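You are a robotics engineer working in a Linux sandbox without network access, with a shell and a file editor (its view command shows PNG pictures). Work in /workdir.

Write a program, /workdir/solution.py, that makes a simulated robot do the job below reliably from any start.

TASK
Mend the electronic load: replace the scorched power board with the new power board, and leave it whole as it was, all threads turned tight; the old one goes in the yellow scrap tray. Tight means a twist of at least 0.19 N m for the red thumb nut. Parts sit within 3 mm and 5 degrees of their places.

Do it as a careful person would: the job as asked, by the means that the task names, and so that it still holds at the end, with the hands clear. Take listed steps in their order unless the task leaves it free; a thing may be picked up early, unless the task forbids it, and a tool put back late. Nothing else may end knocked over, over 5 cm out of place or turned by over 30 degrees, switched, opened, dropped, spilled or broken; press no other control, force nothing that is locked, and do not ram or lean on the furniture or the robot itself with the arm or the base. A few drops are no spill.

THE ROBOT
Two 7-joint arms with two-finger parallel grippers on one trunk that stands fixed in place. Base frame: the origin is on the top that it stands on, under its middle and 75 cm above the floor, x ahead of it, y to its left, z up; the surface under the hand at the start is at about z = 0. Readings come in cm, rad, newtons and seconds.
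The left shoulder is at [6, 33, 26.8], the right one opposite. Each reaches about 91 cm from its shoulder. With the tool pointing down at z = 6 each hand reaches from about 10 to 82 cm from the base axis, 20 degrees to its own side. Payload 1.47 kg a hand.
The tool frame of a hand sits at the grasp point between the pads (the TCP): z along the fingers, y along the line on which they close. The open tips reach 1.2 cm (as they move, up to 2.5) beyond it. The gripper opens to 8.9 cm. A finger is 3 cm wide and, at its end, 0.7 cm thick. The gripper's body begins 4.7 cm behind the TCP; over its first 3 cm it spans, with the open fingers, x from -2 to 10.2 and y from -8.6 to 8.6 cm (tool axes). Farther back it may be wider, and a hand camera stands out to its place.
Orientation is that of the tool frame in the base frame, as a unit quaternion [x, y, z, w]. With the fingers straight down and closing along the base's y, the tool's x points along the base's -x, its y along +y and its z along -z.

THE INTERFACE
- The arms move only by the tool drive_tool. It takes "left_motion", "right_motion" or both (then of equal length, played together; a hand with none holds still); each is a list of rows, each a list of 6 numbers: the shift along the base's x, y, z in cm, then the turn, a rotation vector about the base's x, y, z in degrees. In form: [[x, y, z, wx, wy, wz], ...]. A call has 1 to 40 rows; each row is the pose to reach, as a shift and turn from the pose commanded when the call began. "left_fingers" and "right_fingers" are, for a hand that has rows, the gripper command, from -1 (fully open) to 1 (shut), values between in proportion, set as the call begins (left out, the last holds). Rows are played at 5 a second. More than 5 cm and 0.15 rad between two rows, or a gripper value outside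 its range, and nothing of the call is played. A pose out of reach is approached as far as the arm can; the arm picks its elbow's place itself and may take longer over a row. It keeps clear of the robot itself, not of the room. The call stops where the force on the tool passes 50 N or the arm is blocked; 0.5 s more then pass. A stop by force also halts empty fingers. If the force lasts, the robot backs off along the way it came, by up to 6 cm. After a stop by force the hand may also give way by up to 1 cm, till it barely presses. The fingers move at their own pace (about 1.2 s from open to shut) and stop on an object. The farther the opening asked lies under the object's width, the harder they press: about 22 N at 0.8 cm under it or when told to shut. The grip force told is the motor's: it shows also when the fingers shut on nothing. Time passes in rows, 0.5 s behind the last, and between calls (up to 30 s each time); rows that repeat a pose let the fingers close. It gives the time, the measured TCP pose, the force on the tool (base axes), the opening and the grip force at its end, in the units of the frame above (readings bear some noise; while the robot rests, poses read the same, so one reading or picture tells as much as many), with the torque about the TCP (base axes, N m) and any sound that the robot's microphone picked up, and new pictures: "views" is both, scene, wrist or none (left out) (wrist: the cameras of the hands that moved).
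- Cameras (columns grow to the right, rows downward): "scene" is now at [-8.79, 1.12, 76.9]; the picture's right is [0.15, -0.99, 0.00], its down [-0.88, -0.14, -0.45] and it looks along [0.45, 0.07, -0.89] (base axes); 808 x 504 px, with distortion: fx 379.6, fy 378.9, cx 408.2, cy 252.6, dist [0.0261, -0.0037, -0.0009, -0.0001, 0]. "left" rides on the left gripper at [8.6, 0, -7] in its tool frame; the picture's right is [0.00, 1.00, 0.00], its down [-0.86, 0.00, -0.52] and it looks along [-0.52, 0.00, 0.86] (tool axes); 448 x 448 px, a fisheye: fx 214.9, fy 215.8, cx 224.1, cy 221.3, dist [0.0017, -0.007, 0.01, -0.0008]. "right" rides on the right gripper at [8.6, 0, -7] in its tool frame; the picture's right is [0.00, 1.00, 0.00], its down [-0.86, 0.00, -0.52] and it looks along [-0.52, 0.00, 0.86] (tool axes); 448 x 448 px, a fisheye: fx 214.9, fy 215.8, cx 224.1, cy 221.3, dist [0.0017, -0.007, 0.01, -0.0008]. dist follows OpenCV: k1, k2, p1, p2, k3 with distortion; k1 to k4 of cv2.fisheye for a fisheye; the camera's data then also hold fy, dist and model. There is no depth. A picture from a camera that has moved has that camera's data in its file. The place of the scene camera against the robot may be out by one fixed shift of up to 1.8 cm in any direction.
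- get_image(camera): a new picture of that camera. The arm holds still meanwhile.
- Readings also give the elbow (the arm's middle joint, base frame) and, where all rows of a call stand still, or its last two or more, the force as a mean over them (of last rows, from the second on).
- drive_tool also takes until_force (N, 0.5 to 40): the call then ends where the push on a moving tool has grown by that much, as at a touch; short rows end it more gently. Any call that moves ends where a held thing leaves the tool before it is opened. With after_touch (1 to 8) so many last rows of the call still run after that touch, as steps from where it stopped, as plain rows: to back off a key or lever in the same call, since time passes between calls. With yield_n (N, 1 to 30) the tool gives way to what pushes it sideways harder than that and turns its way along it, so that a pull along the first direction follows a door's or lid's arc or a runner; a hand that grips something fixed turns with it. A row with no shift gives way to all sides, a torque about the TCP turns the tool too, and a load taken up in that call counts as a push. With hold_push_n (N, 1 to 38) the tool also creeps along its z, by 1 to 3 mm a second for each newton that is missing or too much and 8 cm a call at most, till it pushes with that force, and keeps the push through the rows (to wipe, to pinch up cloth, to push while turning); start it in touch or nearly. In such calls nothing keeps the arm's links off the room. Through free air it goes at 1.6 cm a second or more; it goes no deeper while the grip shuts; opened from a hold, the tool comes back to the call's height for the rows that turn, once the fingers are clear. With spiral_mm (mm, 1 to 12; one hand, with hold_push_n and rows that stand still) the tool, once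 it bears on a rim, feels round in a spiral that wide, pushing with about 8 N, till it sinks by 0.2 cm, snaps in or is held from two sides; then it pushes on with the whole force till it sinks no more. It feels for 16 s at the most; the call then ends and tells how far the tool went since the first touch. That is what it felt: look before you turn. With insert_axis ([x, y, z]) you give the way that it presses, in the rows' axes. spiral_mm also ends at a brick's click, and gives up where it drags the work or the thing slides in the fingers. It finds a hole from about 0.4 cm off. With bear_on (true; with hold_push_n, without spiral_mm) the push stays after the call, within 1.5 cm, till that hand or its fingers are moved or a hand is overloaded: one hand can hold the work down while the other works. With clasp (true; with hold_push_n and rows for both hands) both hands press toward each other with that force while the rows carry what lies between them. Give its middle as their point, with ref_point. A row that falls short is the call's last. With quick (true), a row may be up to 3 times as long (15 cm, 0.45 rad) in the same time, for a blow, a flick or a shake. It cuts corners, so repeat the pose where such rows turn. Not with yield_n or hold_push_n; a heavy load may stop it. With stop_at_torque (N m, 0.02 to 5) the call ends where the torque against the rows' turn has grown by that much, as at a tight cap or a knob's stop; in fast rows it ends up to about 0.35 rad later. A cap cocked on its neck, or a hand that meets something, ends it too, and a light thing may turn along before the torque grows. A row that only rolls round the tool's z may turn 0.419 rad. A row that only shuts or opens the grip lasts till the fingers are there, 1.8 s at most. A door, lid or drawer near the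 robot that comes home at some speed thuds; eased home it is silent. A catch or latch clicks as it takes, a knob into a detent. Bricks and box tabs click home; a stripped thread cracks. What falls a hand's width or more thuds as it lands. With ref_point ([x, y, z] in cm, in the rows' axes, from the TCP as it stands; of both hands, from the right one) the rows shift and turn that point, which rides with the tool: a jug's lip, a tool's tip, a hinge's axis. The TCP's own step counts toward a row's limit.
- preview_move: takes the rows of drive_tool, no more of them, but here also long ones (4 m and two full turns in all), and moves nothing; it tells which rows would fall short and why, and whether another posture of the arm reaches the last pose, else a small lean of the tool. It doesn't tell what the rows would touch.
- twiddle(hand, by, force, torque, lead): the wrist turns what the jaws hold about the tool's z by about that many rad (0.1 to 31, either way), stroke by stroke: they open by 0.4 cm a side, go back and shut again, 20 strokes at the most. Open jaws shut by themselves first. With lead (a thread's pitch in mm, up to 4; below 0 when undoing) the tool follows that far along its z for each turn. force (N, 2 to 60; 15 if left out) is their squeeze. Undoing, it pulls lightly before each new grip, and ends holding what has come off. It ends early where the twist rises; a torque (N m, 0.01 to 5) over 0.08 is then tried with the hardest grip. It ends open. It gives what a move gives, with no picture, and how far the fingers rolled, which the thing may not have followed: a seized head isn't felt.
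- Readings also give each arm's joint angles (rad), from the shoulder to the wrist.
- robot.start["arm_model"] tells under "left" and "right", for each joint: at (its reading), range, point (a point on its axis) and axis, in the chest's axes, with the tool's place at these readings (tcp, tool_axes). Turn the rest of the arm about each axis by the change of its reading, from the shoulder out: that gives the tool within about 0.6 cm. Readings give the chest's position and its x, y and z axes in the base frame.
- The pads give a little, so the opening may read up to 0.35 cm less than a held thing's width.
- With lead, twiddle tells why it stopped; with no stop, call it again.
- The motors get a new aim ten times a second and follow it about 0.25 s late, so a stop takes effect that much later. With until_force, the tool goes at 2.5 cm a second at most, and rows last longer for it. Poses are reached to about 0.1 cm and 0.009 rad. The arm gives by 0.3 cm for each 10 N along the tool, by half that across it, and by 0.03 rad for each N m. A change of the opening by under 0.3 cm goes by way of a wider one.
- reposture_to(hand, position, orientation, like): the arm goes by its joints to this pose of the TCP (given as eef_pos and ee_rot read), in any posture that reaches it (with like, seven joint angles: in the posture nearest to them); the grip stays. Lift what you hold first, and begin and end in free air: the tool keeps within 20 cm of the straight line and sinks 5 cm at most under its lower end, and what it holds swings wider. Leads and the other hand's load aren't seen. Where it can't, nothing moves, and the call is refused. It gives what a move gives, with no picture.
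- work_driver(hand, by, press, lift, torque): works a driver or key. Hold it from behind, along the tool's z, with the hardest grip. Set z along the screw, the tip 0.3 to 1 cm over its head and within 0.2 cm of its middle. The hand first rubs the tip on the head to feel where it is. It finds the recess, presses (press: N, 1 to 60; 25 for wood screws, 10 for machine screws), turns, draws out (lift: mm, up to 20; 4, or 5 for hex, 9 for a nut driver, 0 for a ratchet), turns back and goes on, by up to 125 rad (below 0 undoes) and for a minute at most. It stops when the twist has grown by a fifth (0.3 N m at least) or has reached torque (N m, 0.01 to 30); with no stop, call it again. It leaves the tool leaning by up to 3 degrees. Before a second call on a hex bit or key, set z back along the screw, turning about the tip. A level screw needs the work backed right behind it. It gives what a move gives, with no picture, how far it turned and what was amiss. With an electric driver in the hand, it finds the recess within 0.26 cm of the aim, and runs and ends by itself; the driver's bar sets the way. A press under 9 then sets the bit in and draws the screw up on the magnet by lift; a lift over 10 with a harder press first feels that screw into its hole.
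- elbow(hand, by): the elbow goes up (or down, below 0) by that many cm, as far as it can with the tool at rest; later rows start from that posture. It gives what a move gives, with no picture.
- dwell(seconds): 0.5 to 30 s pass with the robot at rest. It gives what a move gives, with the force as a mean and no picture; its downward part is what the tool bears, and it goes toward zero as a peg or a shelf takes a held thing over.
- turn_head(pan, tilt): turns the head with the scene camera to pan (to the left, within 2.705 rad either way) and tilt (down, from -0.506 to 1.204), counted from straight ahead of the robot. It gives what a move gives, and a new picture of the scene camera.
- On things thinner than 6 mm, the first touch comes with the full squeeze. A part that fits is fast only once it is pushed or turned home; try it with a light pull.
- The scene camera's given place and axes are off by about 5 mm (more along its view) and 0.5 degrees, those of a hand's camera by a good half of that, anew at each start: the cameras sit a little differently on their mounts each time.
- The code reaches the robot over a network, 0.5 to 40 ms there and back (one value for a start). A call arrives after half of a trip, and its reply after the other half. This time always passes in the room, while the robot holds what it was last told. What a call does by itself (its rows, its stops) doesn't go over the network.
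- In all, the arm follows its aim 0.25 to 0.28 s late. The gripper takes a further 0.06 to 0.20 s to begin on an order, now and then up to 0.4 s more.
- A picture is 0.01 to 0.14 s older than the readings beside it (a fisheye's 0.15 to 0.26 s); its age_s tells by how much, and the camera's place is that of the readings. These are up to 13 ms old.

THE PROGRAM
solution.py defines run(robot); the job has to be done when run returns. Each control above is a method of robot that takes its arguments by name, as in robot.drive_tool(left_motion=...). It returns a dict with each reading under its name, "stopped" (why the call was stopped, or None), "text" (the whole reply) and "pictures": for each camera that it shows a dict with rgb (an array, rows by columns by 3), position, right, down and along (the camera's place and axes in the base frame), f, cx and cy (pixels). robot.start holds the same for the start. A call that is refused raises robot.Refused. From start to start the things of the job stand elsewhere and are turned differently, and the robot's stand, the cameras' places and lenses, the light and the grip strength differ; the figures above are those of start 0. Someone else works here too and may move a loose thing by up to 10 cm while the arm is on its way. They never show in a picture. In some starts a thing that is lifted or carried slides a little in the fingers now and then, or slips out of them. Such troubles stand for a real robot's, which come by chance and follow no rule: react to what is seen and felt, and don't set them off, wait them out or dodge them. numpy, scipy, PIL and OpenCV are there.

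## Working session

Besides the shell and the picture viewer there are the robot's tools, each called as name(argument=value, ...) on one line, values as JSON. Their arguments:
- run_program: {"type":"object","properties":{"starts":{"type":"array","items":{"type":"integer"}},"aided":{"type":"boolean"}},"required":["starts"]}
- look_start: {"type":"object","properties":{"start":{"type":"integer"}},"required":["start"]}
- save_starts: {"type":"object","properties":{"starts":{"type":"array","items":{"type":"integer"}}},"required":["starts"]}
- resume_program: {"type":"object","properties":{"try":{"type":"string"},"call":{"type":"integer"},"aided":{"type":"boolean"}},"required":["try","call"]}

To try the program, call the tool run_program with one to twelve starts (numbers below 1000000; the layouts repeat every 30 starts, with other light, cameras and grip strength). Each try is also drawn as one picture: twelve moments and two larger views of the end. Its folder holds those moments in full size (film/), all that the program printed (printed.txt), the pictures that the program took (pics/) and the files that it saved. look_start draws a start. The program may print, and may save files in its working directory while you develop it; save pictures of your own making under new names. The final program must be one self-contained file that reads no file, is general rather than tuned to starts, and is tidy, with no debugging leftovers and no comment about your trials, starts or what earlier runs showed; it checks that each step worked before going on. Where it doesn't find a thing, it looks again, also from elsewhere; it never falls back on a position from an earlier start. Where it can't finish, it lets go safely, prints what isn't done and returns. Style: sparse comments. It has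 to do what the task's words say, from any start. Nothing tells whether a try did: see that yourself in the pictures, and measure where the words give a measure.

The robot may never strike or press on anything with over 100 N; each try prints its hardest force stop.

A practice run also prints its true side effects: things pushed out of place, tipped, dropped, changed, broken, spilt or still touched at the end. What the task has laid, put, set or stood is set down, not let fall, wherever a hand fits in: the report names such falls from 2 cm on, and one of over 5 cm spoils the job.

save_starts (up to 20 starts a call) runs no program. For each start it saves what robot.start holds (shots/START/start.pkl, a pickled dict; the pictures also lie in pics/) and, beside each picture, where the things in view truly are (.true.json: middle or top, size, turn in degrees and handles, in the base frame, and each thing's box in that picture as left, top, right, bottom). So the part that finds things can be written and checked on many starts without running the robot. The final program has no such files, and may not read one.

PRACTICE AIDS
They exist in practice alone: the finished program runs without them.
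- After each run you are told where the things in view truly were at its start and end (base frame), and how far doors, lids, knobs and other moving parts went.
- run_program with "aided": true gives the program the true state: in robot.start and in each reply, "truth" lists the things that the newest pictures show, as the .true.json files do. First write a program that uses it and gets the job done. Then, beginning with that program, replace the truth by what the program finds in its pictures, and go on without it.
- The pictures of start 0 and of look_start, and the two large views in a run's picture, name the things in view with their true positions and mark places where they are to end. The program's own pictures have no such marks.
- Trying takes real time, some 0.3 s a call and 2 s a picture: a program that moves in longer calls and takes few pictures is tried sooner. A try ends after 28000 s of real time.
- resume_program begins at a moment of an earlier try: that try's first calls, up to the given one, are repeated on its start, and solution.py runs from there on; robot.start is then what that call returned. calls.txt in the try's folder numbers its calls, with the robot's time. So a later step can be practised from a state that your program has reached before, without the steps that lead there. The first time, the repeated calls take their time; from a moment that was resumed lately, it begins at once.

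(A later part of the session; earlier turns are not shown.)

View /workdir/v/a.png

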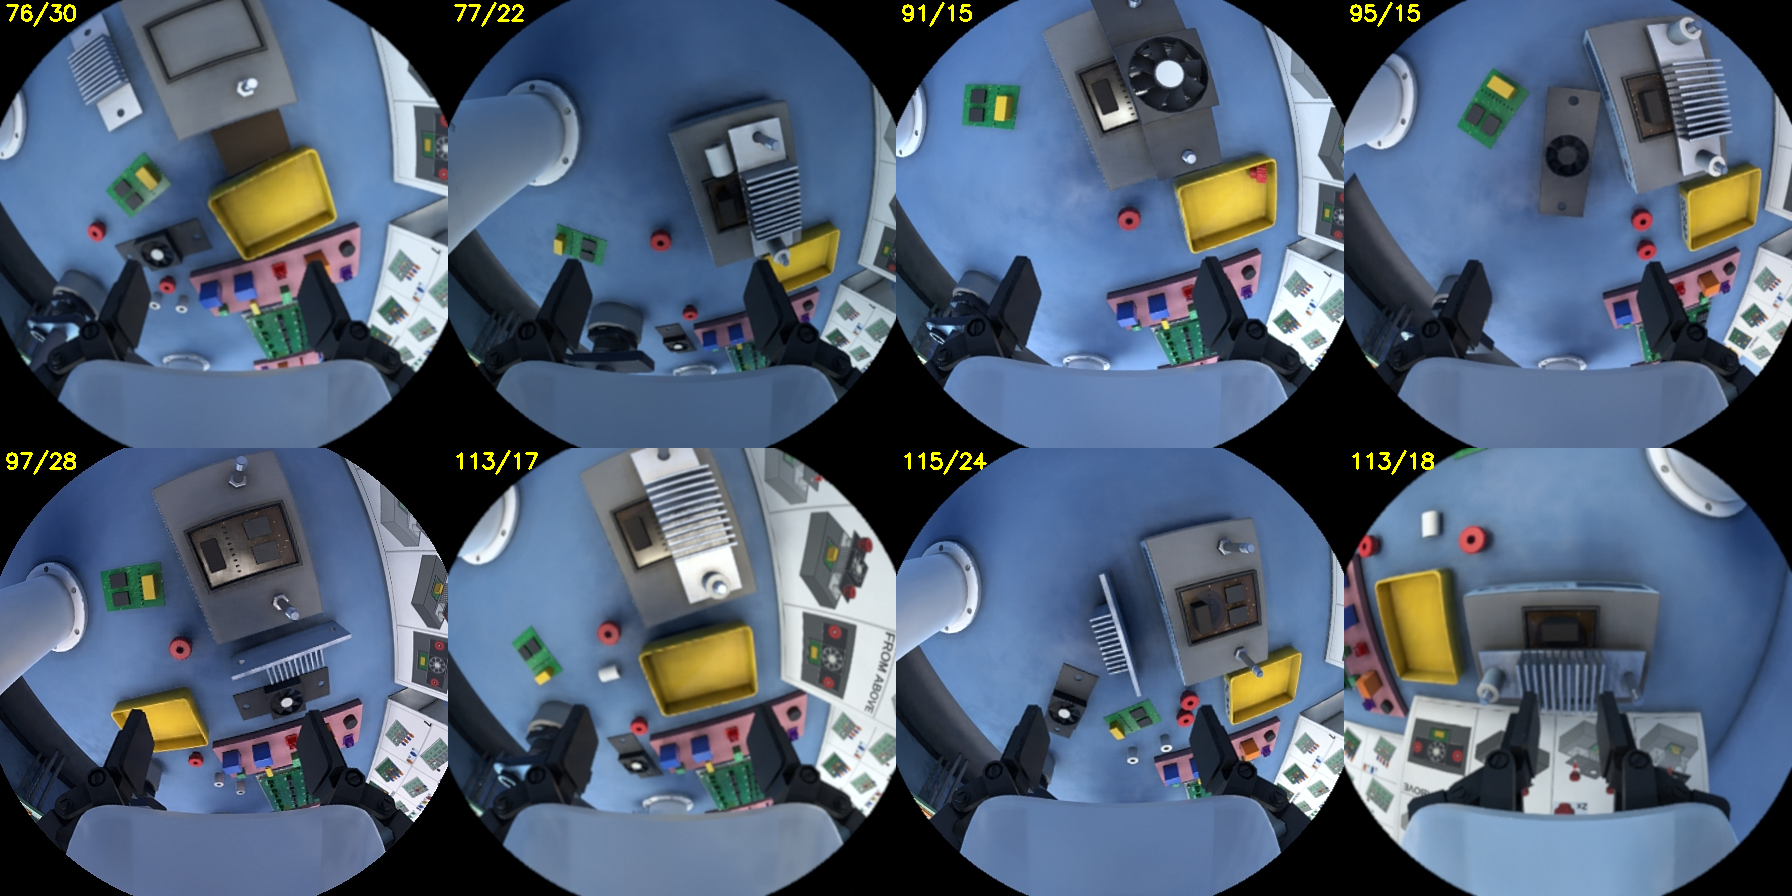

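```bash
cd /workdir; cat dev/y.py; grep -h "fallen" runs/022_start{113,101,91,76}/notes.txt | sed 's/np.float64//g' | cut -c1-260; grep -v " go \[\| travel " runs/022_start101/notes.txt | sed 's/np.float64//g' | awk '/TEST DROP/{n++} n>=1' | head -42 | cut -c1-170
```

```text
exec(open('/workdir/dev/replay.py').read()); VERBOSE[0]=True
sh = pickle.load(open('/workdir/runs/013_start31/shots.pkl', 'rb'))
def state(shot, job=None):
    class R: pass
    r = R(); r.start = pickle.load(open('/workdir/shots/0/start.pkl', 'rb')); job = Job(r); st = shot[2]['state']; job.arm.reply = shot[3]; job.mount = st['mount']
    for t in (job.load, job.tray, *job.parts): t.pose, t.seated = st['poses'][t.name][:2]
    v = View(sh[0][2]['pictures']['scene']); job.bench = Bench(v, job.standing(), job.limbs()); return job
for i in (8, 10):
    job = state(sh[i]); v = View(sh[i][2]['pictures']['right'], job.mount); v.hand = [(fingers(8.8) + [PALM], job.arm.tool)]
    job.nuts[0].lost = True; t0 = time.time(); job.spot_fallen(job.nuts[0], [v, v], job.nuts[0].middle()); print(time.time() - t0)
    job.in_reach = lambda T, a=3: True
    print(job.choose_grasp(job.nuts[0], (), LEANS))
    for p in (job.new, job.spacers[0]):
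        p.lost = True; t0 = time.time(); job.spot_fallen(p, [v, v], np.array([25, 15, 0.])); print(time.time() - t0)
 236   17  327.4 fallen left spacer [((0.65), 1), ((0.52), 1), ((0.51), 1), ((0.5), 1), ((0.48), 1), ((0.42), 1), ((0.38), 0), ((0.32), 0), ((0.27), 0)] (array([26.28, 19.63,  7.8 ]), 0, 0)
 178   12  272.0 fallen right nut [((0.9), 3), ((0.9), 3), ((0.9), 3), ((0.9), 3), ((0.73), 0), ((0.72), 0), ((0.53), 2), ((0.5), 2), ((0.48), 1)] (array([32.  ,  3.65,  0.  ]), -51, 0)
 223   18  321.8 fallen right nut [((0.63), 2), ((0.57), 0), ((0.57), 0), ((0.57), 0), ((0.57), 3), ((0.55), 2), ((0.55), 2), ((0.5), 1), ((0.5), 1)] (array([28.74, -5.49, -0.  ]), -174, 0)
 273   24  385.6 fallen right nut [((0.75), 0), ((0.74), 0), ((0.55), 3), ((0.55), 3), ((0.55), 3), ((0.53), 3), ((0.53), 3), ((0.52), 3), ((0.5), 2)] (array([24.83,  9.46, -0.  ]), 5, 0)
 105    9  150.3 fallen left nut [((0.92), 0), ((0.91), 0), ((0.6), 3), ((0.6), 3), ((0.56), 3), ((0.55), 3), ((0.55), 3), ((0.49), 2), ((0.42), 2)] (array([36.79, 20.39,  9.89]), 0, 0)
 201   15  297.4 fallen right nut [((0.37), 3), ((0.37), 3), ((0.37), 3), ((0.35), 0), ((0.35), 0), ((0.35), 3), ((0.34), 0), ((0.34), 3), ((0.34), 2)] (array([31.37,  7.  ,  1.94]), -26, 0)
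 205   16  303.4 fallen right nut [((0.35), 1), ((0.35), 3), ((0.34), 0), ((0.34), 1), ((0.34), 3), ((0.33), 0), ((0.33), 0), ((0.33), 1), ((0.32), 2)] (array([47.59,  6.91,  0.4 ]), 12, 0)
 209   17  308.6 fallen right nut [((0.34), 0), ((0.34), 0), ((0.33), 0), ((0.33), 0), ((0.33), 3), ((0.32), 2), ((0.32), 1), ((0.31), 2), ((0.31), 1)] (array([31.94,  5.85,  1.94]), -16, 0)
 214   18  320.3 fallen right nut [((0.47), 2), ((0.39), 1), ((0.35), 1), ((0.34), 0), ((0.34), 0), ((0.33), 0), ((0.33), 0), ((0.33), 2), ((0.32), 3)] (array([47.31,  6.97,  0.4 ]), -54, 0)
 283   24  401.6 fallen heat sink [((0.78), 0), ((0.78), 0), ((0.78), 0), ((0.78), 0), ((0.78), 0), ((0.78), 0), ((0.78), 0), ((0.78), 0), ((0.78), 0)] (array([26.02, 26.68,  0.06]), 16, 1)
 334   30  468.5 fallen scorched board [((0.38), 0), ((0.38), 0), ((0.37), 0), ((0.37), 0), ((0.35), 0), ((0.35), 0), ((0.34), 0), ((0.34), 0), ((0.34), 0)] (array([35.1 ,  0.71,  2.14]), 1, 21)
 359   34  507.5 fallen scorched board [((0.47), 0), ((0.43), 0), ((0.43), 0), ((0.43), 0), ((0.38), 0), ((0.38), 0), ((0.38), 0), ((0.38), 0), ((0.37), 0)] (array([23.84,  4.08,  0.44]), 180, 2)
 379   37  539.9 fallen scorched board [((0.61), 0), ((0.55), 0), ((0.42), 0), ((0.42), 0), ((0.41), 0), ((0.41), 0), ((0.41), 0), ((0.41), 0), ((0.41), 0)] (array([24.08,  3.84, -0.42]), 179, 7)
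 167   10  255.2 TEST DROP right nut [31.52, 1.83, 6.91]
 168   10  261.9 TROUBLE right nut it slipped out of the fingers
 170   10  265.4 hunt right nut
 174   10  268.4 TRUE [(off,leftnut,([-0.12,0.52,0.03]),0,0),(LOST,rightnut,([32.,3.8,1.2]),0,55)]
 178   11  272.0 TRUE [(off,leftnut,([-0.12,0.52,0.03]),0,0),(LOST,rightnut,([32.,3.8,1.2]),0,55)]
 178   12  272.0 fallen right nut [((0.9), 3), ((0.9), 3), ((0.9), 3), ((0.9), 3), ((0.73), 0), ((0.72), 0), ((0.53), 2), ((0.5), 2), ((0.48), 1)] (array([32.  ,  3.65,  
 179   12  272.0 grasp right nut [0.  0.  0.6]
 184   12  280.0 TRUE [(off,leftnut,([-0.12,0.52,0.03]),0,0),(off,rightnut,([0.,0.15,0.04]),0,55)]
 184   13  280.0 spot right nut [0.99] [31.97  3.67 -0.  ] -51.0 0.03
 194   13  288.6 TRUE [(off,leftnut,([-0.12,0.52,0.03]),0,0),(HELD,rightnut,([0.13,-0.02,-0.07]),0,57,0)]
 194   14  288.6 hold right nut [0.89 0.89] [ 0.04 -0.02 -0.05] [-0.01  1.72 -0.08]
 194   14  288.6 vacant 297 0.003367003367003367
 196   14  293.1 lower right nut True -0.03 [-0.34  0.09]
 200   14  297.3 TRUE [(off,leftnut,([-0.12,0.52,0.03]),0,0),(off,rightnut,([-0.1,0.2,0.04]),0,59)]
 200   15  297.3 spot right nut [0.97] [24.85 10.08  0.  ] -106.3 0.28
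 202   15  297.3 grasp right nut [ 0.   -8.   -0.35]
 207   15  300.8 TRUE [(off,leftnut,([-0.12,0.52,0.03]),0,0),(off,rightnut,([0.05,0.12,0.04]),0,59)]
 207   16  300.8 spot right nut [1.01] [24.82 10.07  0.  ] -108.3 0.07
 212   16  306.2 TEST DROP right nut [24.8, 10.09, 6.93]
 213   16  310.3 TROUBLE right nut it slipped out of the fingers
 215   16  313.8 hunt right nut
 219   16  318.2 TRUE [(off,leftnut,([-0.12,0.52,0.03]),0,0),(LOST,rightnut,([30.9,6.4,1.]),0,0)]
 223   17  321.8 TRUE [(off,leftnut,([-0.12,0.52,0.03]),0,0),(LOST,rightnut,([30.9,6.4,1.]),0,0)]
 223   18  321.8 fallen right nut [((0.63), 2), ((0.57), 0), ((0.57), 0), ((0.57), 0), ((0.57), 3), ((0.55), 2), ((0.55), 2), ((0.5), 1), ((0.5), 1)] (array([28.74, -5.49
 224   18  321.8 grasp right nut [-90.    8.    1.1]
 229   18  333.5 TRUE [(off,leftnut,([-0.12,0.52,0.03]),0,0),(off,rightnut,([0.06,0.19,0.04]),0,90)]
 229   19  333.5 spot right nut [0.64 0.56 0.34 0.31 0.26 0.54 0.4 ] [28.77 -5.27  0.  ] -178.2 0.3
 239   19  344.4 TRUE [(off,leftnut,([-0.12,0.52,0.03]),0,0),(HELD,rightnut,([-0.08,0.,-0.06]),0,90,0)]
 239   20  344.4 hold right nut [0.3  0.26] [-0.57  0.01  0.11] [-0.   -7.67  0.04]
 239   20  344.4 vacant 243 0.053497942386831275
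 241   20  349.2 lower right nut True 0.01 [0.23 0.27]
 245   20  353.2 TRUE [(off,leftnut,([-0.12,0.52,0.03]),0,0),(off,rightnut,([0.,0.,0.04]),0,90)]
 245   21  353.2 spot right nut [0.77] [24.9   9.95  0.  ] -80.6 0.11
 247   21  353.2 grasp right nut [  0.   -18.    -0.35]
 252   21  358.8 TRUE [(off,leftnut,([-0.12,0.52,0.03]),0,0),(off,rightnut,([0.1,0.05,0.04]),0,90)]
 252   22  358.8 spot right nut [0.92] [24.93  9.83  0.  ] -80.1 0.13
 262   22  374.3 ODD [('the right wrist leant on something, up to 18 N', '')]
 263   22  375.3 ODD [('the right wrist leant on something, up to 27 N', '')]
 264   22  377.0 ODD [('the right wrist leant on something, up to 22 N', '')]
 265   22  378.2 hunt right nut
 269   22  382.0 TRUE [(off,leftnut,([-0.12,0.52,0.03]),0,0),(LOST,rightnut,([24.9,9.6,1.]),0,0)]
 273   23  385.6 TRUE [(off,leftnut,([-0.12,0.52,0.03]),0,0),(LOST,rightnut,([24.9,9.6,1.]),0,0)]
```

```bash
cd /workdir; ls; wc -l src/*; ls runs | tail -30; cat src/a_geometry.py src/b_parts.py
```

```text
dev
list_starts.py
mont.py
pics
runs
shots
solution.py
src
src_v1
start0
v
  174 src/a_geometry.py
  144 src/b_parts.py
  242 src/c_vision.py
  149 src/d_arm.py
   69 src/e_bench.py
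  820 src/f_job.py
 1598 total
016_start42
016_start45
016_start47
016_start53
017_start61
017_start63
017_start68
017_start69
017_start74
017_start76
017_start77
017_start80
017_start82
017_start87
018_start77
019_start77
020_start76
021_start76
022_start100
022_start101
022_start113
022_start115
022_start76
022_start77
022_start80
022_start90
022_start91
022_start94
022_start95
022_start97
"""Mend the electronic load with the right arm. Lengths are in cm, angles in degrees."""
import copy
import math
import re

import cv2
import numpy as np
from scipy import ndimage
from scipy.optimize import least_squares
from scipy.spatial.transform import Rotation

inv, norm = np.linalg.inv, np.linalg.norm
UP = np.array([0.0, 0.0, 1.0])
DOWN = np.diag([-1.0, 1.0, -1.0])


class Trouble(Exception):
    """A step did not work."""


class Lost(Trouble):
    """The held part has left the fingers."""


class Cramped(Trouble):
    """There is no room for the hand."""


# ---------------------------------------------------------------- geometry

def turn(axis, degrees):
    return Rotation.from_euler(axis, degrees, degrees=True).as_matrix()


def pose(place=(0, 0, 0), axes=None):
    T = np.eye(4)
    T[:3, 3] = place
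    if axes is not None:
        T[:3, :3] = axes
    return T


def flat(x, y, z=0.0, yaw=0.0):
    return pose((x, y, z), turn('z', yaw))


def raised(T, by):
    return pose(UP * by) @ T


def twist(v):
    return pose(v[:3], Rotation.from_rotvec(v[3:6]).as_matrix())


def apply(T, points):
    return np.asarray(points, float) @ T[:3, :3].T + T[:3, 3]


def heading(v):
    return math.degrees(math.atan2(v[1], v[0]))


def wrap(degrees, period=360):
    return (degrees + period / 2) % period - period / 2


def tilt(T):
    return math.degrees(math.acos(np.clip(T[2, 2], -1, 1)))


def rotvec(axes):
    return Rotation.from_matrix(axes).as_rotvec(degrees=True)


def box(x0, x1, y0, y1):
    return np.array([[x0, y0], [x1, y0], [x1, y1], [x0, y1]], float)


def disc(radius, x=0.0, y=0.0, sides=20):
    a = np.arange(sides) * 2 * np.pi / sides
    return np.c_[np.cos(a), np.sin(a)] * radius / math.cos(math.pi / sides) ** 0.5 + [x, y]


class Prism:
    """An upright convex prism. With z0 == z1 it is a mark on a surface that faces up (or down)."""

    def __init__(self, outline, z0, z1, colour=None, outlined=True, facing=1):
        self.outline, self.z0, self.z1 = outline, z0, z1
        self.colour, self.outlined, self.facing = colour, outlined, facing
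        self.sides = np.roll(outline, -1, 0) - outline
        self.normals = np.c_[self.sides[:, 1], -self.sides[:, 0], np.zeros(len(outline))]
        self.normals /= norm(self.normals, axis=1)[:, None]
        self.planes = np.vstack([self.normals, UP, -UP])
        self.offsets = np.r_[(self.normals[:, :2] * outline).sum(1), z1, -z0]
        self.corners = np.array([[*p, z] for p in outline for z in (z0, z1)])

    def edges(self, spacing):
        """Rows of point, tangent and the normals of the two faces that meet there."""
        rows = []
        mark = self.z0 == self.z1
        for a, side, n, before in zip(self.outline, self.sides, self.normals, np.roll(self.normals, 1, 0)):
            count = max(1, round(norm(side) / spacing))
            for t in (np.arange(count) + 0.5) / count:
                for z, face in [(self.z1, UP * self.facing)] if mark else [(self.z1, UP), (self.z0, -UP)]:
                    rows.append([*(a + t * side), z, *side / norm(side), 0, *n, *face])
            count = round((self.z1 - self.z0) / spacing)
            rows += [[*a, self.z0 + (i + 0.5) / count * (self.z1 - self.z0), *UP, *n, *before] for i in range(count)]
        return np.array(rows)

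    def hides(self, points, eye, slack=0.04):
        gap = self.offsets - slack - points @ self.planes.T
        rate = (eye - points) @ self.planes.T
        t = gap / np.where(np.abs(rate) < 1e-9, 1e-9, rate)
        enter = np.where(rate <= -1e-9, t, 0).max(1)
        leave = np.where(rate > -1e-9, t, 1).min(1)
        return leave > np.maximum(enter, 0)

    def holds(self, points, margin=0.0):
        return (points @ self.planes.T <= self.offsets + margin).all(-1)

    def face(self, z, spacing, inset):
        low, high = self.outline.min(0) + inset, self.outline.max(0) - inset
        xs, ys = (np.linspace(a, b, max(2, math.ceil((b - a) / spacing) + 1)) for a, b in zip(low, high))
        points = np.array([[x, y, z] for x in xs for y in ys])
        return points[(points @ self.normals.T <= self.offsets[:-2] - inset + 0.03).all(1)]

    def moved(self, by):
        return Prism(self.outline + by[:2], self.z0 + by[2], self.z1 + by[2], self.colour, self.outlined, self.facing)


COLOURS = ('red', 'yellow', 'green', 'white', 'dark', 'grey', 'metal')
TONES = {'red': (0, 1, 0), 'yellow': (0, 0, 1), 'white': (1, 0, 0), 'black': (-1, 0, 0)}


class Shape:
    """Prisms with samples along their edges and coloured spots on their faces."""

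    def __init__(self, prisms, spacing):
        self.prisms = prisms
        self.solids = [p for p in prisms if p.z1 > p.z0]
        self.corners = np.vstack([p.corners for p in self.solids])
        self.middle = (self.corners.min(0) + self.corners.max(0)) / 2
        self.radius = norm(self.corners - self.middle, axis=1).max()
        drawn = [(p, p.edges(spacing)) for p in prisms if p.outlined]
        self.edges = np.vstack([e for _, e in drawn])
        self.is_mark = np.concatenate([np.full(len(e), p.z0 == p.z1) for p, e in drawn])
        self.is_foot = np.concatenate([(e[:, 11] < 0) & (p.z1 - p.z0 > 3) for p, e in drawn])
        self.tones = np.vstack([np.tile(TONES.get(p.colour, (0, 0, 0)), (len(e), 1)) for p, e in drawn])
        spots = []
        for i, p in enumerate(prisms):
            if p.colour not in COLOURS:
                continue
            found = [[*q, *UP * p.facing] for q in p.face(p.z1, spacing * 1.5, min(0.4, spacing * 0.7))]
            if p.z1 > p.z0:
                found += [[*q, *-UP] for q in p.face(p.z0, spacing * 1.5, min(0.4, spacing * 0.7))]
            if p.z1 - p.z0 > 0.8:
                found += [[*(a + s / 2), (p.z0 + p.z1) / 2, *n] for a, s, n in zip(p.outline, p.sides, p.normals)]
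            spots += [[*q, COLOURS.index(p.colour)] for q in found
                      if not any(o.holds(np.array(q[:3]), 0.12) for o in prisms[i + 1:])]
        self.spots = np.array(spots)
        self.points = np.vstack([p.face(z, 1.0, 0) for p in self.solids for z in (p.z0, p.z1)] + [self.corners])

    def pitched(self, degrees):
        """The shape turned about y, with its middle over the origin and its lowest point at z = 0."""
        R, new = turn('y', degrees), copy.copy(self)
        T = pose([-(R @ self.middle)[0], 0, -(self.corners @ R[2]).min()], R)
        new.corners, new.middle, new.points = (apply(T, p) for p in (self.corners, self.middle, self.points))
        new.edges = np.hstack([apply(T, self.edges[:, :3])] + [self.edges[:, i:i + 3] @ R.T for i in (3, 6, 9)])
        new.spots = np.c_[apply(T, self.spots[:, :3]), self.spots[:, 3:6] @ R.T, self.spots[:, 6]]
        new.solids = [copy.copy(p) for p in self.solids]
        for p in new.solids:
            p.planes, p.corners = p.planes @ R.T, apply(T, p.corners)
            p.offsets = p.offsets + p.planes @ T[:3, 3]
        return new


# ---------------------------------------------------------------- the things
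# The load's frame has x from its front to its back and z up from the table.

STUDS = ((1.4, 5.6), (1.4, -5.6))
STUD_TOP, FRAME_TOP, TRAY_FLOOR = 9.2, 5.03, 0.4
THREAD_PITCH = 0.125
TIGHT, TIGHT_ENOUGH = 0.27, 0.235


def holes(z, facing=1):
    return [Prism(disc(0.45, 0, y, 10), z, z, facing=facing) for _, y in STUDS]


def walls(x, y, thick, z0, z1):
    sides = (-x, x, y - thick, y), (-x, x, -y, thick - y), (x - thick, x, -y, y), (-x, thick - x, -y, y)
    return [Prism(box(*side), z0, z1) for side in sides]


def board(plate, connector):
    return [Prism(box(-3.79, 3.79, -2.5, 2.5), 0, 0.13, plate),
            Prism(box(-3.29, -2.05, -1.3, 1.3), 0.13, 1.86, connector),
            Prism(box(0.37, 2.44, 0.31, 1.89), 0.13, 0.56, 'dark'),
            Prism(box(0.37, 2.44, -1.89, -0.31), 0.13, 0.56, 'dark')]


LOAD = [Prism(box(-5.39, 5.39, -7.89, 7.89), 0, 4.54, 'grey'),
        Prism(box(-4.24, 4.24, -2.94, 2.94), 4.6, FRAME_TOP, 'black'),
        *[Prism(disc(0.37, x, y, 12), 4.6, STUD_TOP, outlined=False) for x, y in STUDS]]
TRAY = [Prism(box(-6.2, 6.2, -4.7, 4.7), 0, 2.8, 'yellow')]
SINK = [Prism(box(-2.27, 2.27, -6.78, 6.78), 0, 0.49, 'metal'),
        Prism(box(-2.3, 2.3, -3.07, 3.07), 0.49, 2.6, 'metal'), *holes(0.49), *holes(0, -1)]
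SPACER = [Prism(disc(0.9, sides=24), 0, 2.4, 'metal'),
          Prism(disc(0.9, sides=24), 2.4, 2.4, 'white'), Prism(disc(0.42, sides=12), 2.4, 2.4, 'black'),
          Prism(disc(0.9, sides=24), 0, 0, 'white', facing=-1), Prism(disc(0.42, sides=12), 0, 0, 'black', facing=-1)]
FAN = [Prism(box(-2.47, 2.47, -6.78, 6.78), 0, 0.28, 'grey'), Prism(box(-2.48, 2.48, -2.48, 2.48), 0.28, 1.78, 'dark'),
       Prism(disc(2.32, sides=28), 1.78, 1.78, 'black'), Prism(disc(0.82), 1.76, 1.76, 'white'),
       *holes(0.28), *holes(0, -1)]
NUT = [Prism(disc(0.76), 0, 0.83, 'red'), Prism(disc(1.255, sides=28), 0.83, 1.94, 'red'),
       Prism(disc(0.41, sides=10), 1.94, 1.94), Prism(disc(0.41, sides=10), 0, 0, facing=-1)]


def tip_reach(opening):
    return 2.53 - 1.28 * (opening / 8.87) ** 2.9


def fingers(opening):
    tip, half = tip_reach(opening), opening / 2
    steps = ((1.55, half - 0.05, half + 0.85, tip + 0.05), (1.6, half + 0.5, half + 1.5, tip - 1.5),
             (1.7, half + 0.2, half + 2.5, tip - 3.6), (1.7, 1, half + 3.9, tip - 5), (1.7, 1, 7.6 + half / 4, tip - 6.2))
    return [Prism(box(-x, x, *sorted((side * y0, side * y1))), -7, z) for x, y0, y1, z in steps for side in (1, -1)]


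PALM = Prism(box(-3, 4.2, -7, 7), -14, -4.6)
HOUSING = [Prism(box(-2.2, 10.4, -3, 3), -9, -4.7), Prism(box(-4, 10.4, -4, 4), -15, -9),
           *[Prism(disc(6), z - 6, z) for z in (-15, -21, -27)]]


def undersides(prisms):
    """Points on the ends of the hand's prisms that point down."""
    return np.vstack([p.face(p.z1, 0.8 if p.z1 > -2 else 1.5, 0) for p in prisms])


class Form:
    """One way in which a thing can lie.

    `period` is the turn after which it looks the same, 0 if it is round. `pinch` is where the fingertips go, `widths`
    what they then hold at each spin of the hand, and `tipping` the two leans of the hand that tip it toward upright.
    """

    def __init__(self, shape, period, pinch=None, widths=None, tipping=None, solids=None):
        self.shape, self.period, self.solids = shape, period, solids or shape.solids
        self.pinch, self.widths, self.tipping = np.array(pinch), widths, tipping

    def rests(self):
        return [flat(0, 0, 0, a) for a in np.arange(0, self.period or 1, min(12, 70 / self.shape.radius))]

    def alike(self, T, like):
        """The pose that looks the same as T and is turned most nearly as `like` is."""
        offset = heading((T[:3, :3].T @ like[:3, 0]))
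        return T @ flat(0, 0, 0, offset - wrap(offset, self.period) if self.period else offset)

    def apart(self, A, B):
        return norm(apply(A, self.shape.corners) - apply(self.alike(B, A), self.shape.corners), axis=1).max()

    def width(self, spin):
        return self.widths[spin if self.period else 0]

    def grasp(self, spin, lean, offset=0.0):
        """The tool's pose in the thing's frame."""
        tips = self.pinch + turn('z', spin)[:, 0] * offset + UP * 1.3 * abs(math.sin(math.radians(lean)))
        return pose(tips, turn('z', spin) @ turn('y', lean) @ DOWN) @ pose(-UP * tip_reach(self.width(spin)))


class Thing:
    """It has the attributes of its present form; the first form is upright. `sure` is the likeness that tells it."""

    def __init__(self, name, forms, sure):
        self.name, self.forms, self.form, self.sure = name, forms, forms[0], sure
        self.pose = None
        self.seated = self.lost = False
        self.round = not self.period

    def __getattr__(self, name):
        return getattr(self.form, name)

    def middle(self):
        return apply(self.pose, self.shape.middle)


class Part(Thing):
    """`rim` is the height that it passes on the way to its seat, `slack` how much wider the fingers open."""

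    def __init__(self, name, forms, sure, seat, rim, slack):
        super().__init__(name, forms, sure)
        self.seat, self.depth, self.slack = pose(seat), rim - seat[2], slack


def make_board(name, plate, connector, sure):
    form = Form(Shape(board(plate, connector), 0.3), 360, (-2.67, 0, 0.66), {0: 2.61, -90: 1.25, 180: 2.61, 90: 1.25})
    return Part(name, [form], sure, (0, 0, 4.6), FRAME_TOP, 1.4)


def make_plate(name, prisms, z, tips, width, across, slack, sure):
    form = Form(Shape(prisms, 0.35), 180, (0, 0, tips), {0: width, 180: width, -90: across, 90: across})
    return Part(name, [form], sure, (1.4, 0, z), STUD_TOP, slack)


def make_pair(name, forms, z, slack, sure):
    return [Part(f'{side} {name}', forms, sure, (x, y, z), STUD_TOP, slack) for side, (x, y) in zip(('left', 'right'), STUDS)]


def spacer_forms():
    shape = Shape(SPACER, 0.17)
    return [Form(shape, 0, (0, 0, 0.88), {0: 1.8}),
            Form(shape.pitched(-90), 180, (0, 0, 0.3), {0: 1.8, 180: 1.8, 90: 2.4, -90: 2.4}, (-18, 62))]


def nut_forms():
    shape, across = Shape(NUT, 0.17), {0: 2.55, 180: 2.55}
    return [Form(shape, 0, (0, 0, 0.8), across), Form(shape.pitched(180), 0, (0, 0, 0.3), across, (-8, 62)),
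            Form(shape.pitched(-90), 360, (0, 0, 0.4), {**across, 90: 1.94, -90: 1.94}, (-18, 62)),
            Form(shape.pitched(-59), 360, (0, 0, 0.5), across, (-8, 50))]
```

```bash
cd /workdir; cat src/c_vision.py src/d_arm.py
```

```text
# ---------------------------------------------------------------- pictures

OPPONENTS = np.array([[1 / 3, 1 / 3, 1 / 3], [1.2, -1.2, 0], [0.7, 0.7, -1.4]], np.float32)


def ramp(value, zero, one):
    return np.clip((value - zero) / (one - zero), 0, 1)


class View:
    """A picture with its camera, and the solids that are known to stand in the way."""

    def __init__(self, picture, mount=np.eye(4)):
        axes = Rotation.from_matrix(np.transpose([picture['right'], picture['down'], picture['along']]))
        self.told = pose(picture['position'], axes.as_matrix())
        self.camera = self.told @ mount
        self.fisheye = picture['model'] == 'fisheye'
        self.focal, self.centre = np.array([picture['f'], picture['fy']]), np.array([picture['cx'], picture['cy']])
        self.dist = picture['dist']
        self.blockers = []
        rgb = np.asarray(picture['rgb'], np.float32)
        self.size = np.array(rgb.shape[1::-1])
        self.image = cv2.GaussianBlur(rgb @ OPPONENTS.T, (0, 0), 0.6)
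        self.classify(rgb)
        self.responses = None

    def classify(self, rgb):
        """Colours are judged against the blue table, which takes out the light and the colour cast."""
        logs = np.log(cv2.GaussianBlur(rgb, (0, 0), 0.7) + 12)
        light, u, v = logs.mean(2), logs[..., 0] - logs[..., 1], logs[..., 2] - logs[..., 1]
        around = np.array([[x, y, 0] for x in range(0, 50) for y in range(-15, 35)], float)
        pixels = self.project(around)
        samples = np.array([self.read(a, pixels[self.inside(pixels)]) for a in (light, u, v)])
        blue = (samples[0] > 3.8) & (samples[1] < -0.05) & (samples[2] > 0.07)
        if blue.sum() < 20:
            raise Trouble('the table does not show in the picture')
        light, u, v = (a - np.median(sample[blue]) for a, sample in zip((light, u, v), samples))
        plain = ramp(abs(u + v), 0.4, 0.2) * ramp(u - v, 1.1, 0.8)
        self.table = ramp(u - v, 0.26, 0.16) * ramp(abs(u + v), 0.3, 0.15) * ramp(light, -1.2, -0.9)
        self.pale = plain * ramp(u - v, 0.2, 0.3) * ramp(light, -0.2, 0)
        grey = plain * ramp(u - v, 0.08, 0.22)
        self.colours = np.stack([
            ramp(u + v, 0.35, 0.7) * ramp(u, 0.5, 0.8), ramp(v, -0.5, -0.7) * ramp(u, 0, 0.15) * ramp(u, 0.75, 0.6),
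            ramp(u + v, -0.25, -0.45) * ramp(u, 0.25, 0.1), grey * ramp(light, -0.5, -0.1),
            ramp(light, -0.1, -0.4) * ramp(u - v, 0.05, 0.2), grey,
            plain * np.maximum(ramp(u - v, 0.05, 0.2), 0.4)])

    def project(self, points, camera=None):
        camera = self.camera if camera is None else camera
        q = (points - camera[:3, 3]) @ camera[:3, :3]
        r, k = np.hypot(q[..., 0], q[..., 1]) + 1e-12, self.dist
        if self.fisheye:
            a = np.arctan2(r, q[..., 2])
            s = np.minimum(a * a, 2)
            bent = a * (1 + s * (k[0] + s * (k[1] + s * (k[2] + s * k[3]))))
        else:
            a = np.minimum(r / np.maximum(q[..., 2], 1e-6), 2.5)
            bent = a * (1 + a * a * (k[0] + a * a * k[1]))
        return q[..., :2] * (bent / r)[..., None] * self.focal + self.centre

    def inside(self, pixels):
        ok = ((pixels > 5) & (pixels < self.size - 6)).all(-1)
        return ok & (norm(pixels - self.centre, axis=-1) < 225) if self.fisheye else ok

    def read(self, layers, pixels, layer=None):
        x, y = np.moveaxis(np.clip(np.rint(pixels), 0, self.size - 1).astype(int), -1, 0)
        return layers[y, x] if layer is None else layers[layer, y, x]

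    def unhidden(self, points, blockers):
        free = np.ones(len(points), bool)
        for solids, T in blockers:
            back = inv(T)
            local, eye = apply(back, points), apply(back, self.camera[:3, 3])
            for solid in solids:
                free &= ~solid.hides(local, eye)
        return free

    def seen(self, points, own):
        return self.inside(self.project(points)) & self.unhidden(points, own + self.blockers)

    def silhouette(self, shape, T):
        e = shape.edges
        sight = apply(inv(T), self.camera[:3, 3]) - e[:, :3]
        a, b = (sight * e[:, 6:9]).sum(1), (sight * e[:, 9:]).sum(1)
        grazing = shape.is_foot & (a < 0.25 * norm(sight, axis=1))
        index = np.flatnonzero(np.where(shape.is_mark, b > 0, a * b < 0) & ~grazing)
        return index[self.unhidden(apply(T, e[index, :3]), [(shape.solids, T)])]

    def facing(self, shape, T):
        spots = shape.spots
        sight = apply(inv(T), self.camera[:3, 3]) - spots[:, :3]
        spots = spots[(sight * spots[:, 3:6]).sum(1) > 0.3 * norm(sight, axis=1)]
        return spots[self.unhidden(apply(T, spots[:, :3]), [(shape.solids, T)])]

    def match(self, shape, T, reach):
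        """For the outline in sight: its points, their pixels, outward normals, and the nearest edges' offset and strength."""
        index = self.silhouette(shape, T)
        index = index[self.seen(apply(T, shape.edges[index, :3]), [])]
        if len(index) < 6:
            return None
        e, tones = shape.edges[index], shape.tones[index]
        pixels = self.project(apply(T, e[:, :3]))
        along = self.project(apply(T, e[:, :3] + 0.01 * e[:, 3:6])) - pixels
        along /= norm(along, axis=1)[:, None] + 1e-12
        out = self.project(apply(T, e[:, :3] + 0.01 * (e[:, 6:9] + e[:, 9:] * ~shape.is_mark[index, None]))) - pixels
        normals = along[:, ::-1] * [1, -1]
        normals *= np.sign((normals * out).sum(1))[:, None]
        t = np.arange(-reach - 1, reach + 1.01, 0.5)
        grids = [(pixels + s * along)[:, None] + t[:, None] * normals[:, None] for s in (-1, 0, 1)]
        profile = np.mean([cv2.remap(self.image, g.astype(np.float32), None, cv2.INTER_CUBIC) for g in grids], 0)
        step = profile[:, :-2] - profile[:, 2:]
        g = np.where(tones.any(1)[:, None], np.maximum((step * tones[:, None]).sum(2), 0), norm(step, axis=2))
        t, left, mid, right = t[2:-2], g[:, :-2], g[:, 1:-1], g[:, 2:]
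        merit = np.where((mid >= left) & (mid > right), np.sqrt(mid) * np.exp(-0.5 * (t / (0.6 * reach)) ** 2), 0)
        best = np.arange(len(e)), merit.argmax(1)
        a, b, c, found = left[best], mid[best], right[best], merit[best] > 0
        offsets = t[best[1]] + 0.25 * (a - c) / np.minimum(a - 2 * b + c, -1e-9)
        return e[:, :3], pixels, normals, np.where(found, offsets, 0), np.where(found, b, 0)

    def support(self, shape, T):
        """How much of the outline lies on edges, from 0 to 1."""
        found = self.match(shape, T, 2)
        if found is None:
            return 0.0
        *_, offsets, strength = found
        return (ramp(strength, 2, 7) * ramp(abs(offsets), 1.4, 0.6)).sum() / (len(offsets) + 4)

    def likeness(self, shape, T):
        """How well both outline and colours agree with the picture, from 0 to 1."""
        spots = self.facing(shape, T)
        spots = spots[self.seen(apply(T, spots[:, :3]), [])]
        if len(spots) < 2:
            return 0.0
        kinds = spots[:, 6].astype(int)
        agree = self.read(self.colours, self.project(apply(T, spots[:, :3])), kinds)
        return self.support(shape, T) * np.mean([agree[kinds == k].mean() for k in set(kinds)]) ** 0.7

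    def edge_responses(self):
        if self.responses is None:
            gx, gy = (cv2.Sobel(self.image, cv2.CV_32F, *d, scale=1 / 8) for d in ((1, 0), (0, 1)))
            xx, yy, xy = (gx * gx).sum(2), (gy * gy).sum(2), (gx * gy).sum(2)
            angle, strength = 0.5 * np.arctan2(2 * xy, xx - yy), ramp(np.hypot(xx - yy, 2 * xy) ** 0.5, 2, 10)
            bins = [np.float32(strength * np.cos(angle - k * np.pi / 8) ** 10) for k in range(8)]
            self.responses = np.stack([cv2.GaussianBlur(cv2.dilate(b, np.ones((3, 3))), (0, 0), 1.2) for b in bins])
        return self.responses

    def guesses(self, shape, rests, centre, radius, ground=None, count=6):
        """Likely poses of a shape in one of the given rests, within a radius of a place."""
        step = 2.5 * norm(self.camera[:3, 3] - [*centre[:2], 0]) / self.focal[0]
        ticks = np.arange(-math.ceil(radius / step), math.ceil(radius / step) + 1) * step
        grid = np.array([[x, y, 0] for x in ticks for y in ticks if math.hypot(x, y) <= radius + step / 2])
        grid += [*centre[:2], 0]
        if ground is not None:
            grid[:, 2] = ground(grid)
        sight = grid + [0, 0, rests[0][2, 3] + shape.middle[2]]
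        grid = grid[self.inside(self.project(sight))]
        if not len(grid):
            return []
        ranked = []
        for rest in rests:
            T = pose(grid.mean(0)) @ rest
            spots = self.facing(shape, T)
            if not len(spots):
                continue
            kinds = spots[:, 6].astype(int)
            colour = 0
            for k in set(kinds):
                some = spots[kinds == k, :3]
                some = some[np.linspace(0, len(some) - 1, min(len(some), 7)).astype(int)]
                colour += self.read(self.colours[k], self.project(grid[:, None] + apply(rest, some))).mean(1)
            colour /= len(set(kinds))
            keep = np.argsort(-colour)[:600]
            keep = keep[colour[keep] > 0.3]
            if not len(keep):
                continue
            e = shape.edges[self.silhouette(shape, pose(grid[keep].mean(0)) @ rest)]
            e = e[np.linspace(0, len(e) - 1, min(len(e), 60)).astype(int)]
            points = grid[keep, None] + apply(rest, e[:, :3])
            pixels = self.project(points)
            along = self.project(points + 0.05 * e[:, 3:6] @ rest[:3, :3].T) - pixels
            bins = np.rint(np.arctan2(along[..., 0], -along[..., 1]) * 8 / np.pi).astype(int) % 8
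            merit = (self.read(self.edge_responses(), pixels, bins) * self.inside(pixels)).mean(1) * colour[keep]
            ranked += [(merit[i], pose(grid[keep[i]]) @ rest) for i in np.argsort(-merit)[:25]]
        chosen, probes = [], shape.corners[::max(1, len(shape.corners) // 12)]
        for _, T in sorted(ranked, key=lambda r: -r[0]):
            if len(chosen) < count and all(abs(apply(T, probes) - apply(C, probes)).max() > 2.5 * step for C in chosen):
                chosen.append(T)
        return chosen


def solve(jacobian, offsets, strength, reach, now, spread):
    """One robust step for parameters that stand at `now` and are expected within `spread` of zero."""
    prior, step = (0.6 / np.asarray(spread)) ** 2, np.zeros(len(now))
    for scale in (2, 1.5, 1, 1, 1):
        w = ramp(strength, 0, 12) ** 2 / (1 + ((jacobian @ step - offsets) / (0.25 * scale * reach ** 0.7)) ** 2)
        step = np.linalg.solve(jacobian.T @ (jacobian * w[:, None]) + np.diag(prior), jacobian.T @ (w * offsets) - prior * now)
    return now + step


def refine(views, shape, T, spread, frame=None, reaches=(5, 3, 2, 2)):
    """Fit a pose to the pictures. `spread` is its freedom (cm, rad) along and about the axes of `frame`."""
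    frame = pose(apply(T, shape.middle)) if frame is None else frame
    local, x = inv(frame) @ T, np.zeros(6)
    for reach in reaches:
        rows = []
        for view in views:
            found = view.match(shape, frame @ twist(x) @ local, reach)
            if found is not None:
                points, pixels, normals, offsets, strength = found
                moved = [view.project(apply(frame @ twist(x + d) @ local, points)) for d in np.eye(6) * 1e-5]
                rows.append(np.c_[((np.array(moved) - pixels) * normals).sum(2).T / 1e-5, offsets, strength])
        if not rows:
            break
        rows = np.vstack(rows)
        x = solve(rows[:, :6], rows[:, 6], rows[:, 7], reach, x, spread)
    return frame @ twist(x) @ local


def calibrate(views, shape, poses):
    """The error of the hand camera's mount and the shape's one true pose, from its apparent pose in each view."""
    marks = [view.match(shape, T, 2) for view, T in zip(views, poses)]

    def misfit(x):
        T, mount = flat(*(poses[0][:2, 3] + x[6:8]), 0, heading(poses[0][:, 0]) + x[8]), twist(x[:6])
        return np.concatenate([((view.project(apply(T, points), view.told @ mount) - pixels) * normals).sum(1) - offsets
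                               for view, (points, pixels, normals, offsets, _) in zip(views, marks)])

    weights = ramp(np.concatenate([m[4] for m in marks]), 0, 12)
    usual = np.repeat([0.5, 0.006], 3)
    x = least_squares(lambda x: np.r_[misfit(x) * weights, x[:6] / usual], np.zeros(9), loss='soft_l1', f_scale=0.5).x
    return twist(x[:6]), flat(*(poses[0][:2, 3] + x[6:8]), 0, heading(poses[0][:, 0]) + x[8])


ON_TABLE = (1.5, 1.5, 1e-4, 1e-5, 1e-5, 0.2)
ANY_HEIGHT = (1.5, 1.5, 1.5, 1e-5, 1e-5, 0.2)
ON_LEDGE = (1.5, 1.5, 0.01, 1e-5, 1e-5, 0.3)
ANYHOW = (2, 2, 2, 0.3, 0.3, 0.3)
ON_SEAT = (0.05, 0.05, 0.1, 0.01, 0.01, 0.01)
HELD_FAST = (0.01, 0.01, 0.01, 0.001, 0.001, 0.001)
HELD_LOOSE = (0.5, 0.01, 0.5, 0.002, 0.3, 0.003)


# ---------------------------------------------------------------- the arm

LEFT_FOLDED = (-1.6, -0.08, 1.8, 0.65, 0.0, 2.2, 2.7)
YAW_RANGE = 158


def line(A, B, step):
    count = max(1, math.ceil(norm(B[:3, 3] - A[:3, 3]) / step))
    return [pose(A[:3, 3] + (B[:3, 3] - A[:3, 3]) * (i + 1) / count, B[:3, :3]) for i in range(count)]


def gripper_command(opening):
    return float(np.clip(1 - opening / 4.44, -1, 1))


def rows_from(start, poses):
    rows, before = [], np.zeros(3)
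    for T in poses:
        v = rotvec(T[:3, :3] @ start[:3, :3].T)
        before = min(v, v - 360 * v / (norm(v) + 1e-12), key=lambda w: norm(w - before))
        rows.append([*map(float, T[:3, 3] - start[:3, 3]), *map(float, before)])
    return rows


class Arm:
    """The right arm. `aim` is the pose last commanded, `tool` the measured one."""

    def __init__(self, robot):
        self.robot, self.reply = robot, robot.start
        self.shoulder = np.add(robot.start['arm_model']['right']['point'][0], robot.start['chest position'])
        self.aim = self.tool
        self.holding = None

    def hand(self, side):
        return pose(self.reply[f'{side}_eef_pos'], Rotation.from_quat(self.reply[f'{side}_ee_rot']).as_matrix())

    @property
    def tool(self):
        return self.hand('right')

    @property
    def opening(self):
        return self.reply['right_opening']

    def call(self, name, **arguments):
        self.reply = getattr(self.robot, name)(**arguments)
        return self.reply['stopped']

    def picture(self, camera):
        return self.robot.get_image(camera=camera)['pictures'][camera]

    def fold_left(self):
        """Put the left arm up, out of the way of the right one and of the head's view."""
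        for place in (self.hand('left')[:3, 3] * [1, 1, 0] + UP * 40, (38, 25, 44)):
            start = self.hand('left')
            rows = rows_from(start, line(start, pose(place, start[:3, :3]), 3))
            if self.call('drive_tool', left_motion=rows, until_force=15):
                raise Trouble('the left hand met something')
        model, T = self.robot.start['arm_model']['left'], pose(self.robot.start['chest position'])
        for point, axis, at, angle in zip(model['point'], model['axis'], model['at'], LEFT_FOLDED):
            T = T @ twist(np.r_[point, np.array(axis) / norm(axis) * (angle - at)]) @ pose(-np.array(point))
        T = T @ pose(model['tcp'], np.transpose(model['tool_axes']))
        self.call('reposture_to', hand='left', position=T[:3, 3].tolist(), like=list(LEFT_FOLDED),
                  orientation=Rotation.from_matrix(T[:3, :3]).as_quat().tolist())
        if norm(self.hand('left')[:3, 3] - T[:3, 3]) > 5:
            raise Trouble('the left arm did not fold')

    def middle_yaw(self, T):
        """The yaw at which the last joint stands in the middle of its range."""
        return heading(T[:3, 3] - 15 * T[:3, 2] - self.shoulder) - 180

    def attitude(self, T):
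        """The yaw, counted as the last joint has to turn, and the lean as a rotation vector."""
        *_, z, w = Rotation.from_matrix(T[:3, :3] @ DOWN).as_quat()
        yaw = self.middle_yaw(T) + wrap(2 * math.degrees(math.atan2(z, w)) - self.middle_yaw(T))
        return yaw, rotvec(turn('z', -yaw) @ T[:3, :3] @ DOWN)

    def between(self, A, B, step, degrees=8):
        (yaw0, lean0), (yaw1, lean1) = self.attitude(A), self.attitude(B)
        count = math.ceil(max(norm(B[:3, 3] - A[:3, 3]) / step, math.hypot(yaw1 - yaw0, norm(lean1 - lean0)) / degrees, 1))
        return [pose(A[:3, 3] + t * (B[:3, 3] - A[:3, 3]), turn('z', yaw0 + t * (yaw1 - yaw0))
                     @ Rotation.from_rotvec(lean0 + t * (lean1 - lean0), degrees=True).as_matrix() @ DOWN)
                for t in np.arange(1, count + 1) / count]

    def through(self, stops, step, degrees=8):
        path = [self.aim]
        for stop in stops:
            path += self.between(path[-1], stop, step, degrees)
        return path

    def short_rows(self, poses):
        """The numbers, from 1, of the poses that the arm would not reach if it went through them."""
        try:
            text = self.robot.preview_move(right_motion=rows_from(self.aim, poses))['text']
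        except self.robot.Refused:
            return set(range(1, len(poses) + 1))
        if 'fall short' not in text:
            return set()
        return {int(n) for n in re.findall(r'\d+', text.split('(')[0])}

    def play(self, poses, **options):
        """Go through the poses; tells why it stopped early, if it did."""
        while poses:
            start = self.aim
            swept = np.cumsum([norm(rotvec(B[:3, :3] @ A[:3, :3].T)) for A, B in zip([start] + poses, poses[:40])])
            count = max(1, int((swept < 176).sum()))
            stopped = self.call('drive_tool', right_motion=rows_from(start, poses[:count]), **options)
            self.aim, poses = poses[count - 1], poses[count:]
            if any('out of reach' in key for key in self.reply):
                stopped = 'out of reach'
            if stopped and 'on the row' in stopped:
                way = self.aim[:3, 3] - start[:3, 3]
                self.aim = pose(self.aim[:3, 3] + way * (way @ (self.tool - self.aim)[:3, 3]) / (way @ way), self.aim[:3, :3])
            elif stopped:
                self.aim = self.tool
            if self.holding and (self.opening < self.holding - 0.7 or stopped and 'left the tool' in stopped):
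                self.holding = None
                raise Lost('it slipped out of the fingers')
            if stopped:
                return stopped
        return None

    def go(self, poses, **options):
        """Move through free air and come to rest."""
        stopped = self.play(poses + poses[-1:] * 2, **options)
        error = np.r_[(self.tool - self.aim)[:3, 3], np.radians(rotvec(self.tool[:3, :3] @ self.aim[:3, :3].T))]
        note('go', self.aim[:3, 3], round(self.attitude(self.aim)[0]), 'err', error[:3] * 10, np.degrees(error[3:]), stopped)  #dev
        if stopped or norm(error[:3]) > 0.5 or norm(error[3:]) > 0.04:
            self.aim = self.tool
            raise Trouble('the hand did not get where it was sent')
        # Stops leave the robot's own aim a little unknown; the readings bring it back.
        self.aim = pose(self.aim[:3, 3] + error[:3] / 4, twist(error / 4)[:3, :3] @ self.aim[:3, :3])

    def meets(self, goal, force, step=0.4):
        """Go straight toward a place until the force has grown; tells whether it did."""
        return bool(self.play(line(self.aim, pose(goal[:3, 3], self.aim[:3, :3]), step), until_force=force))

    def rise(self, by, force, step=0.4):
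        return self.meets(raised(self.aim, by), force, step)

    def grip(self, opening):
        self.holding = None
        self.play([self.aim], right_fingers=gripper_command(opening))

    def force(self):
        self.call('dwell', seconds=0.5)
        return np.array(self.reply.get('right_mean force', self.reply['right_wrist_force']))
```

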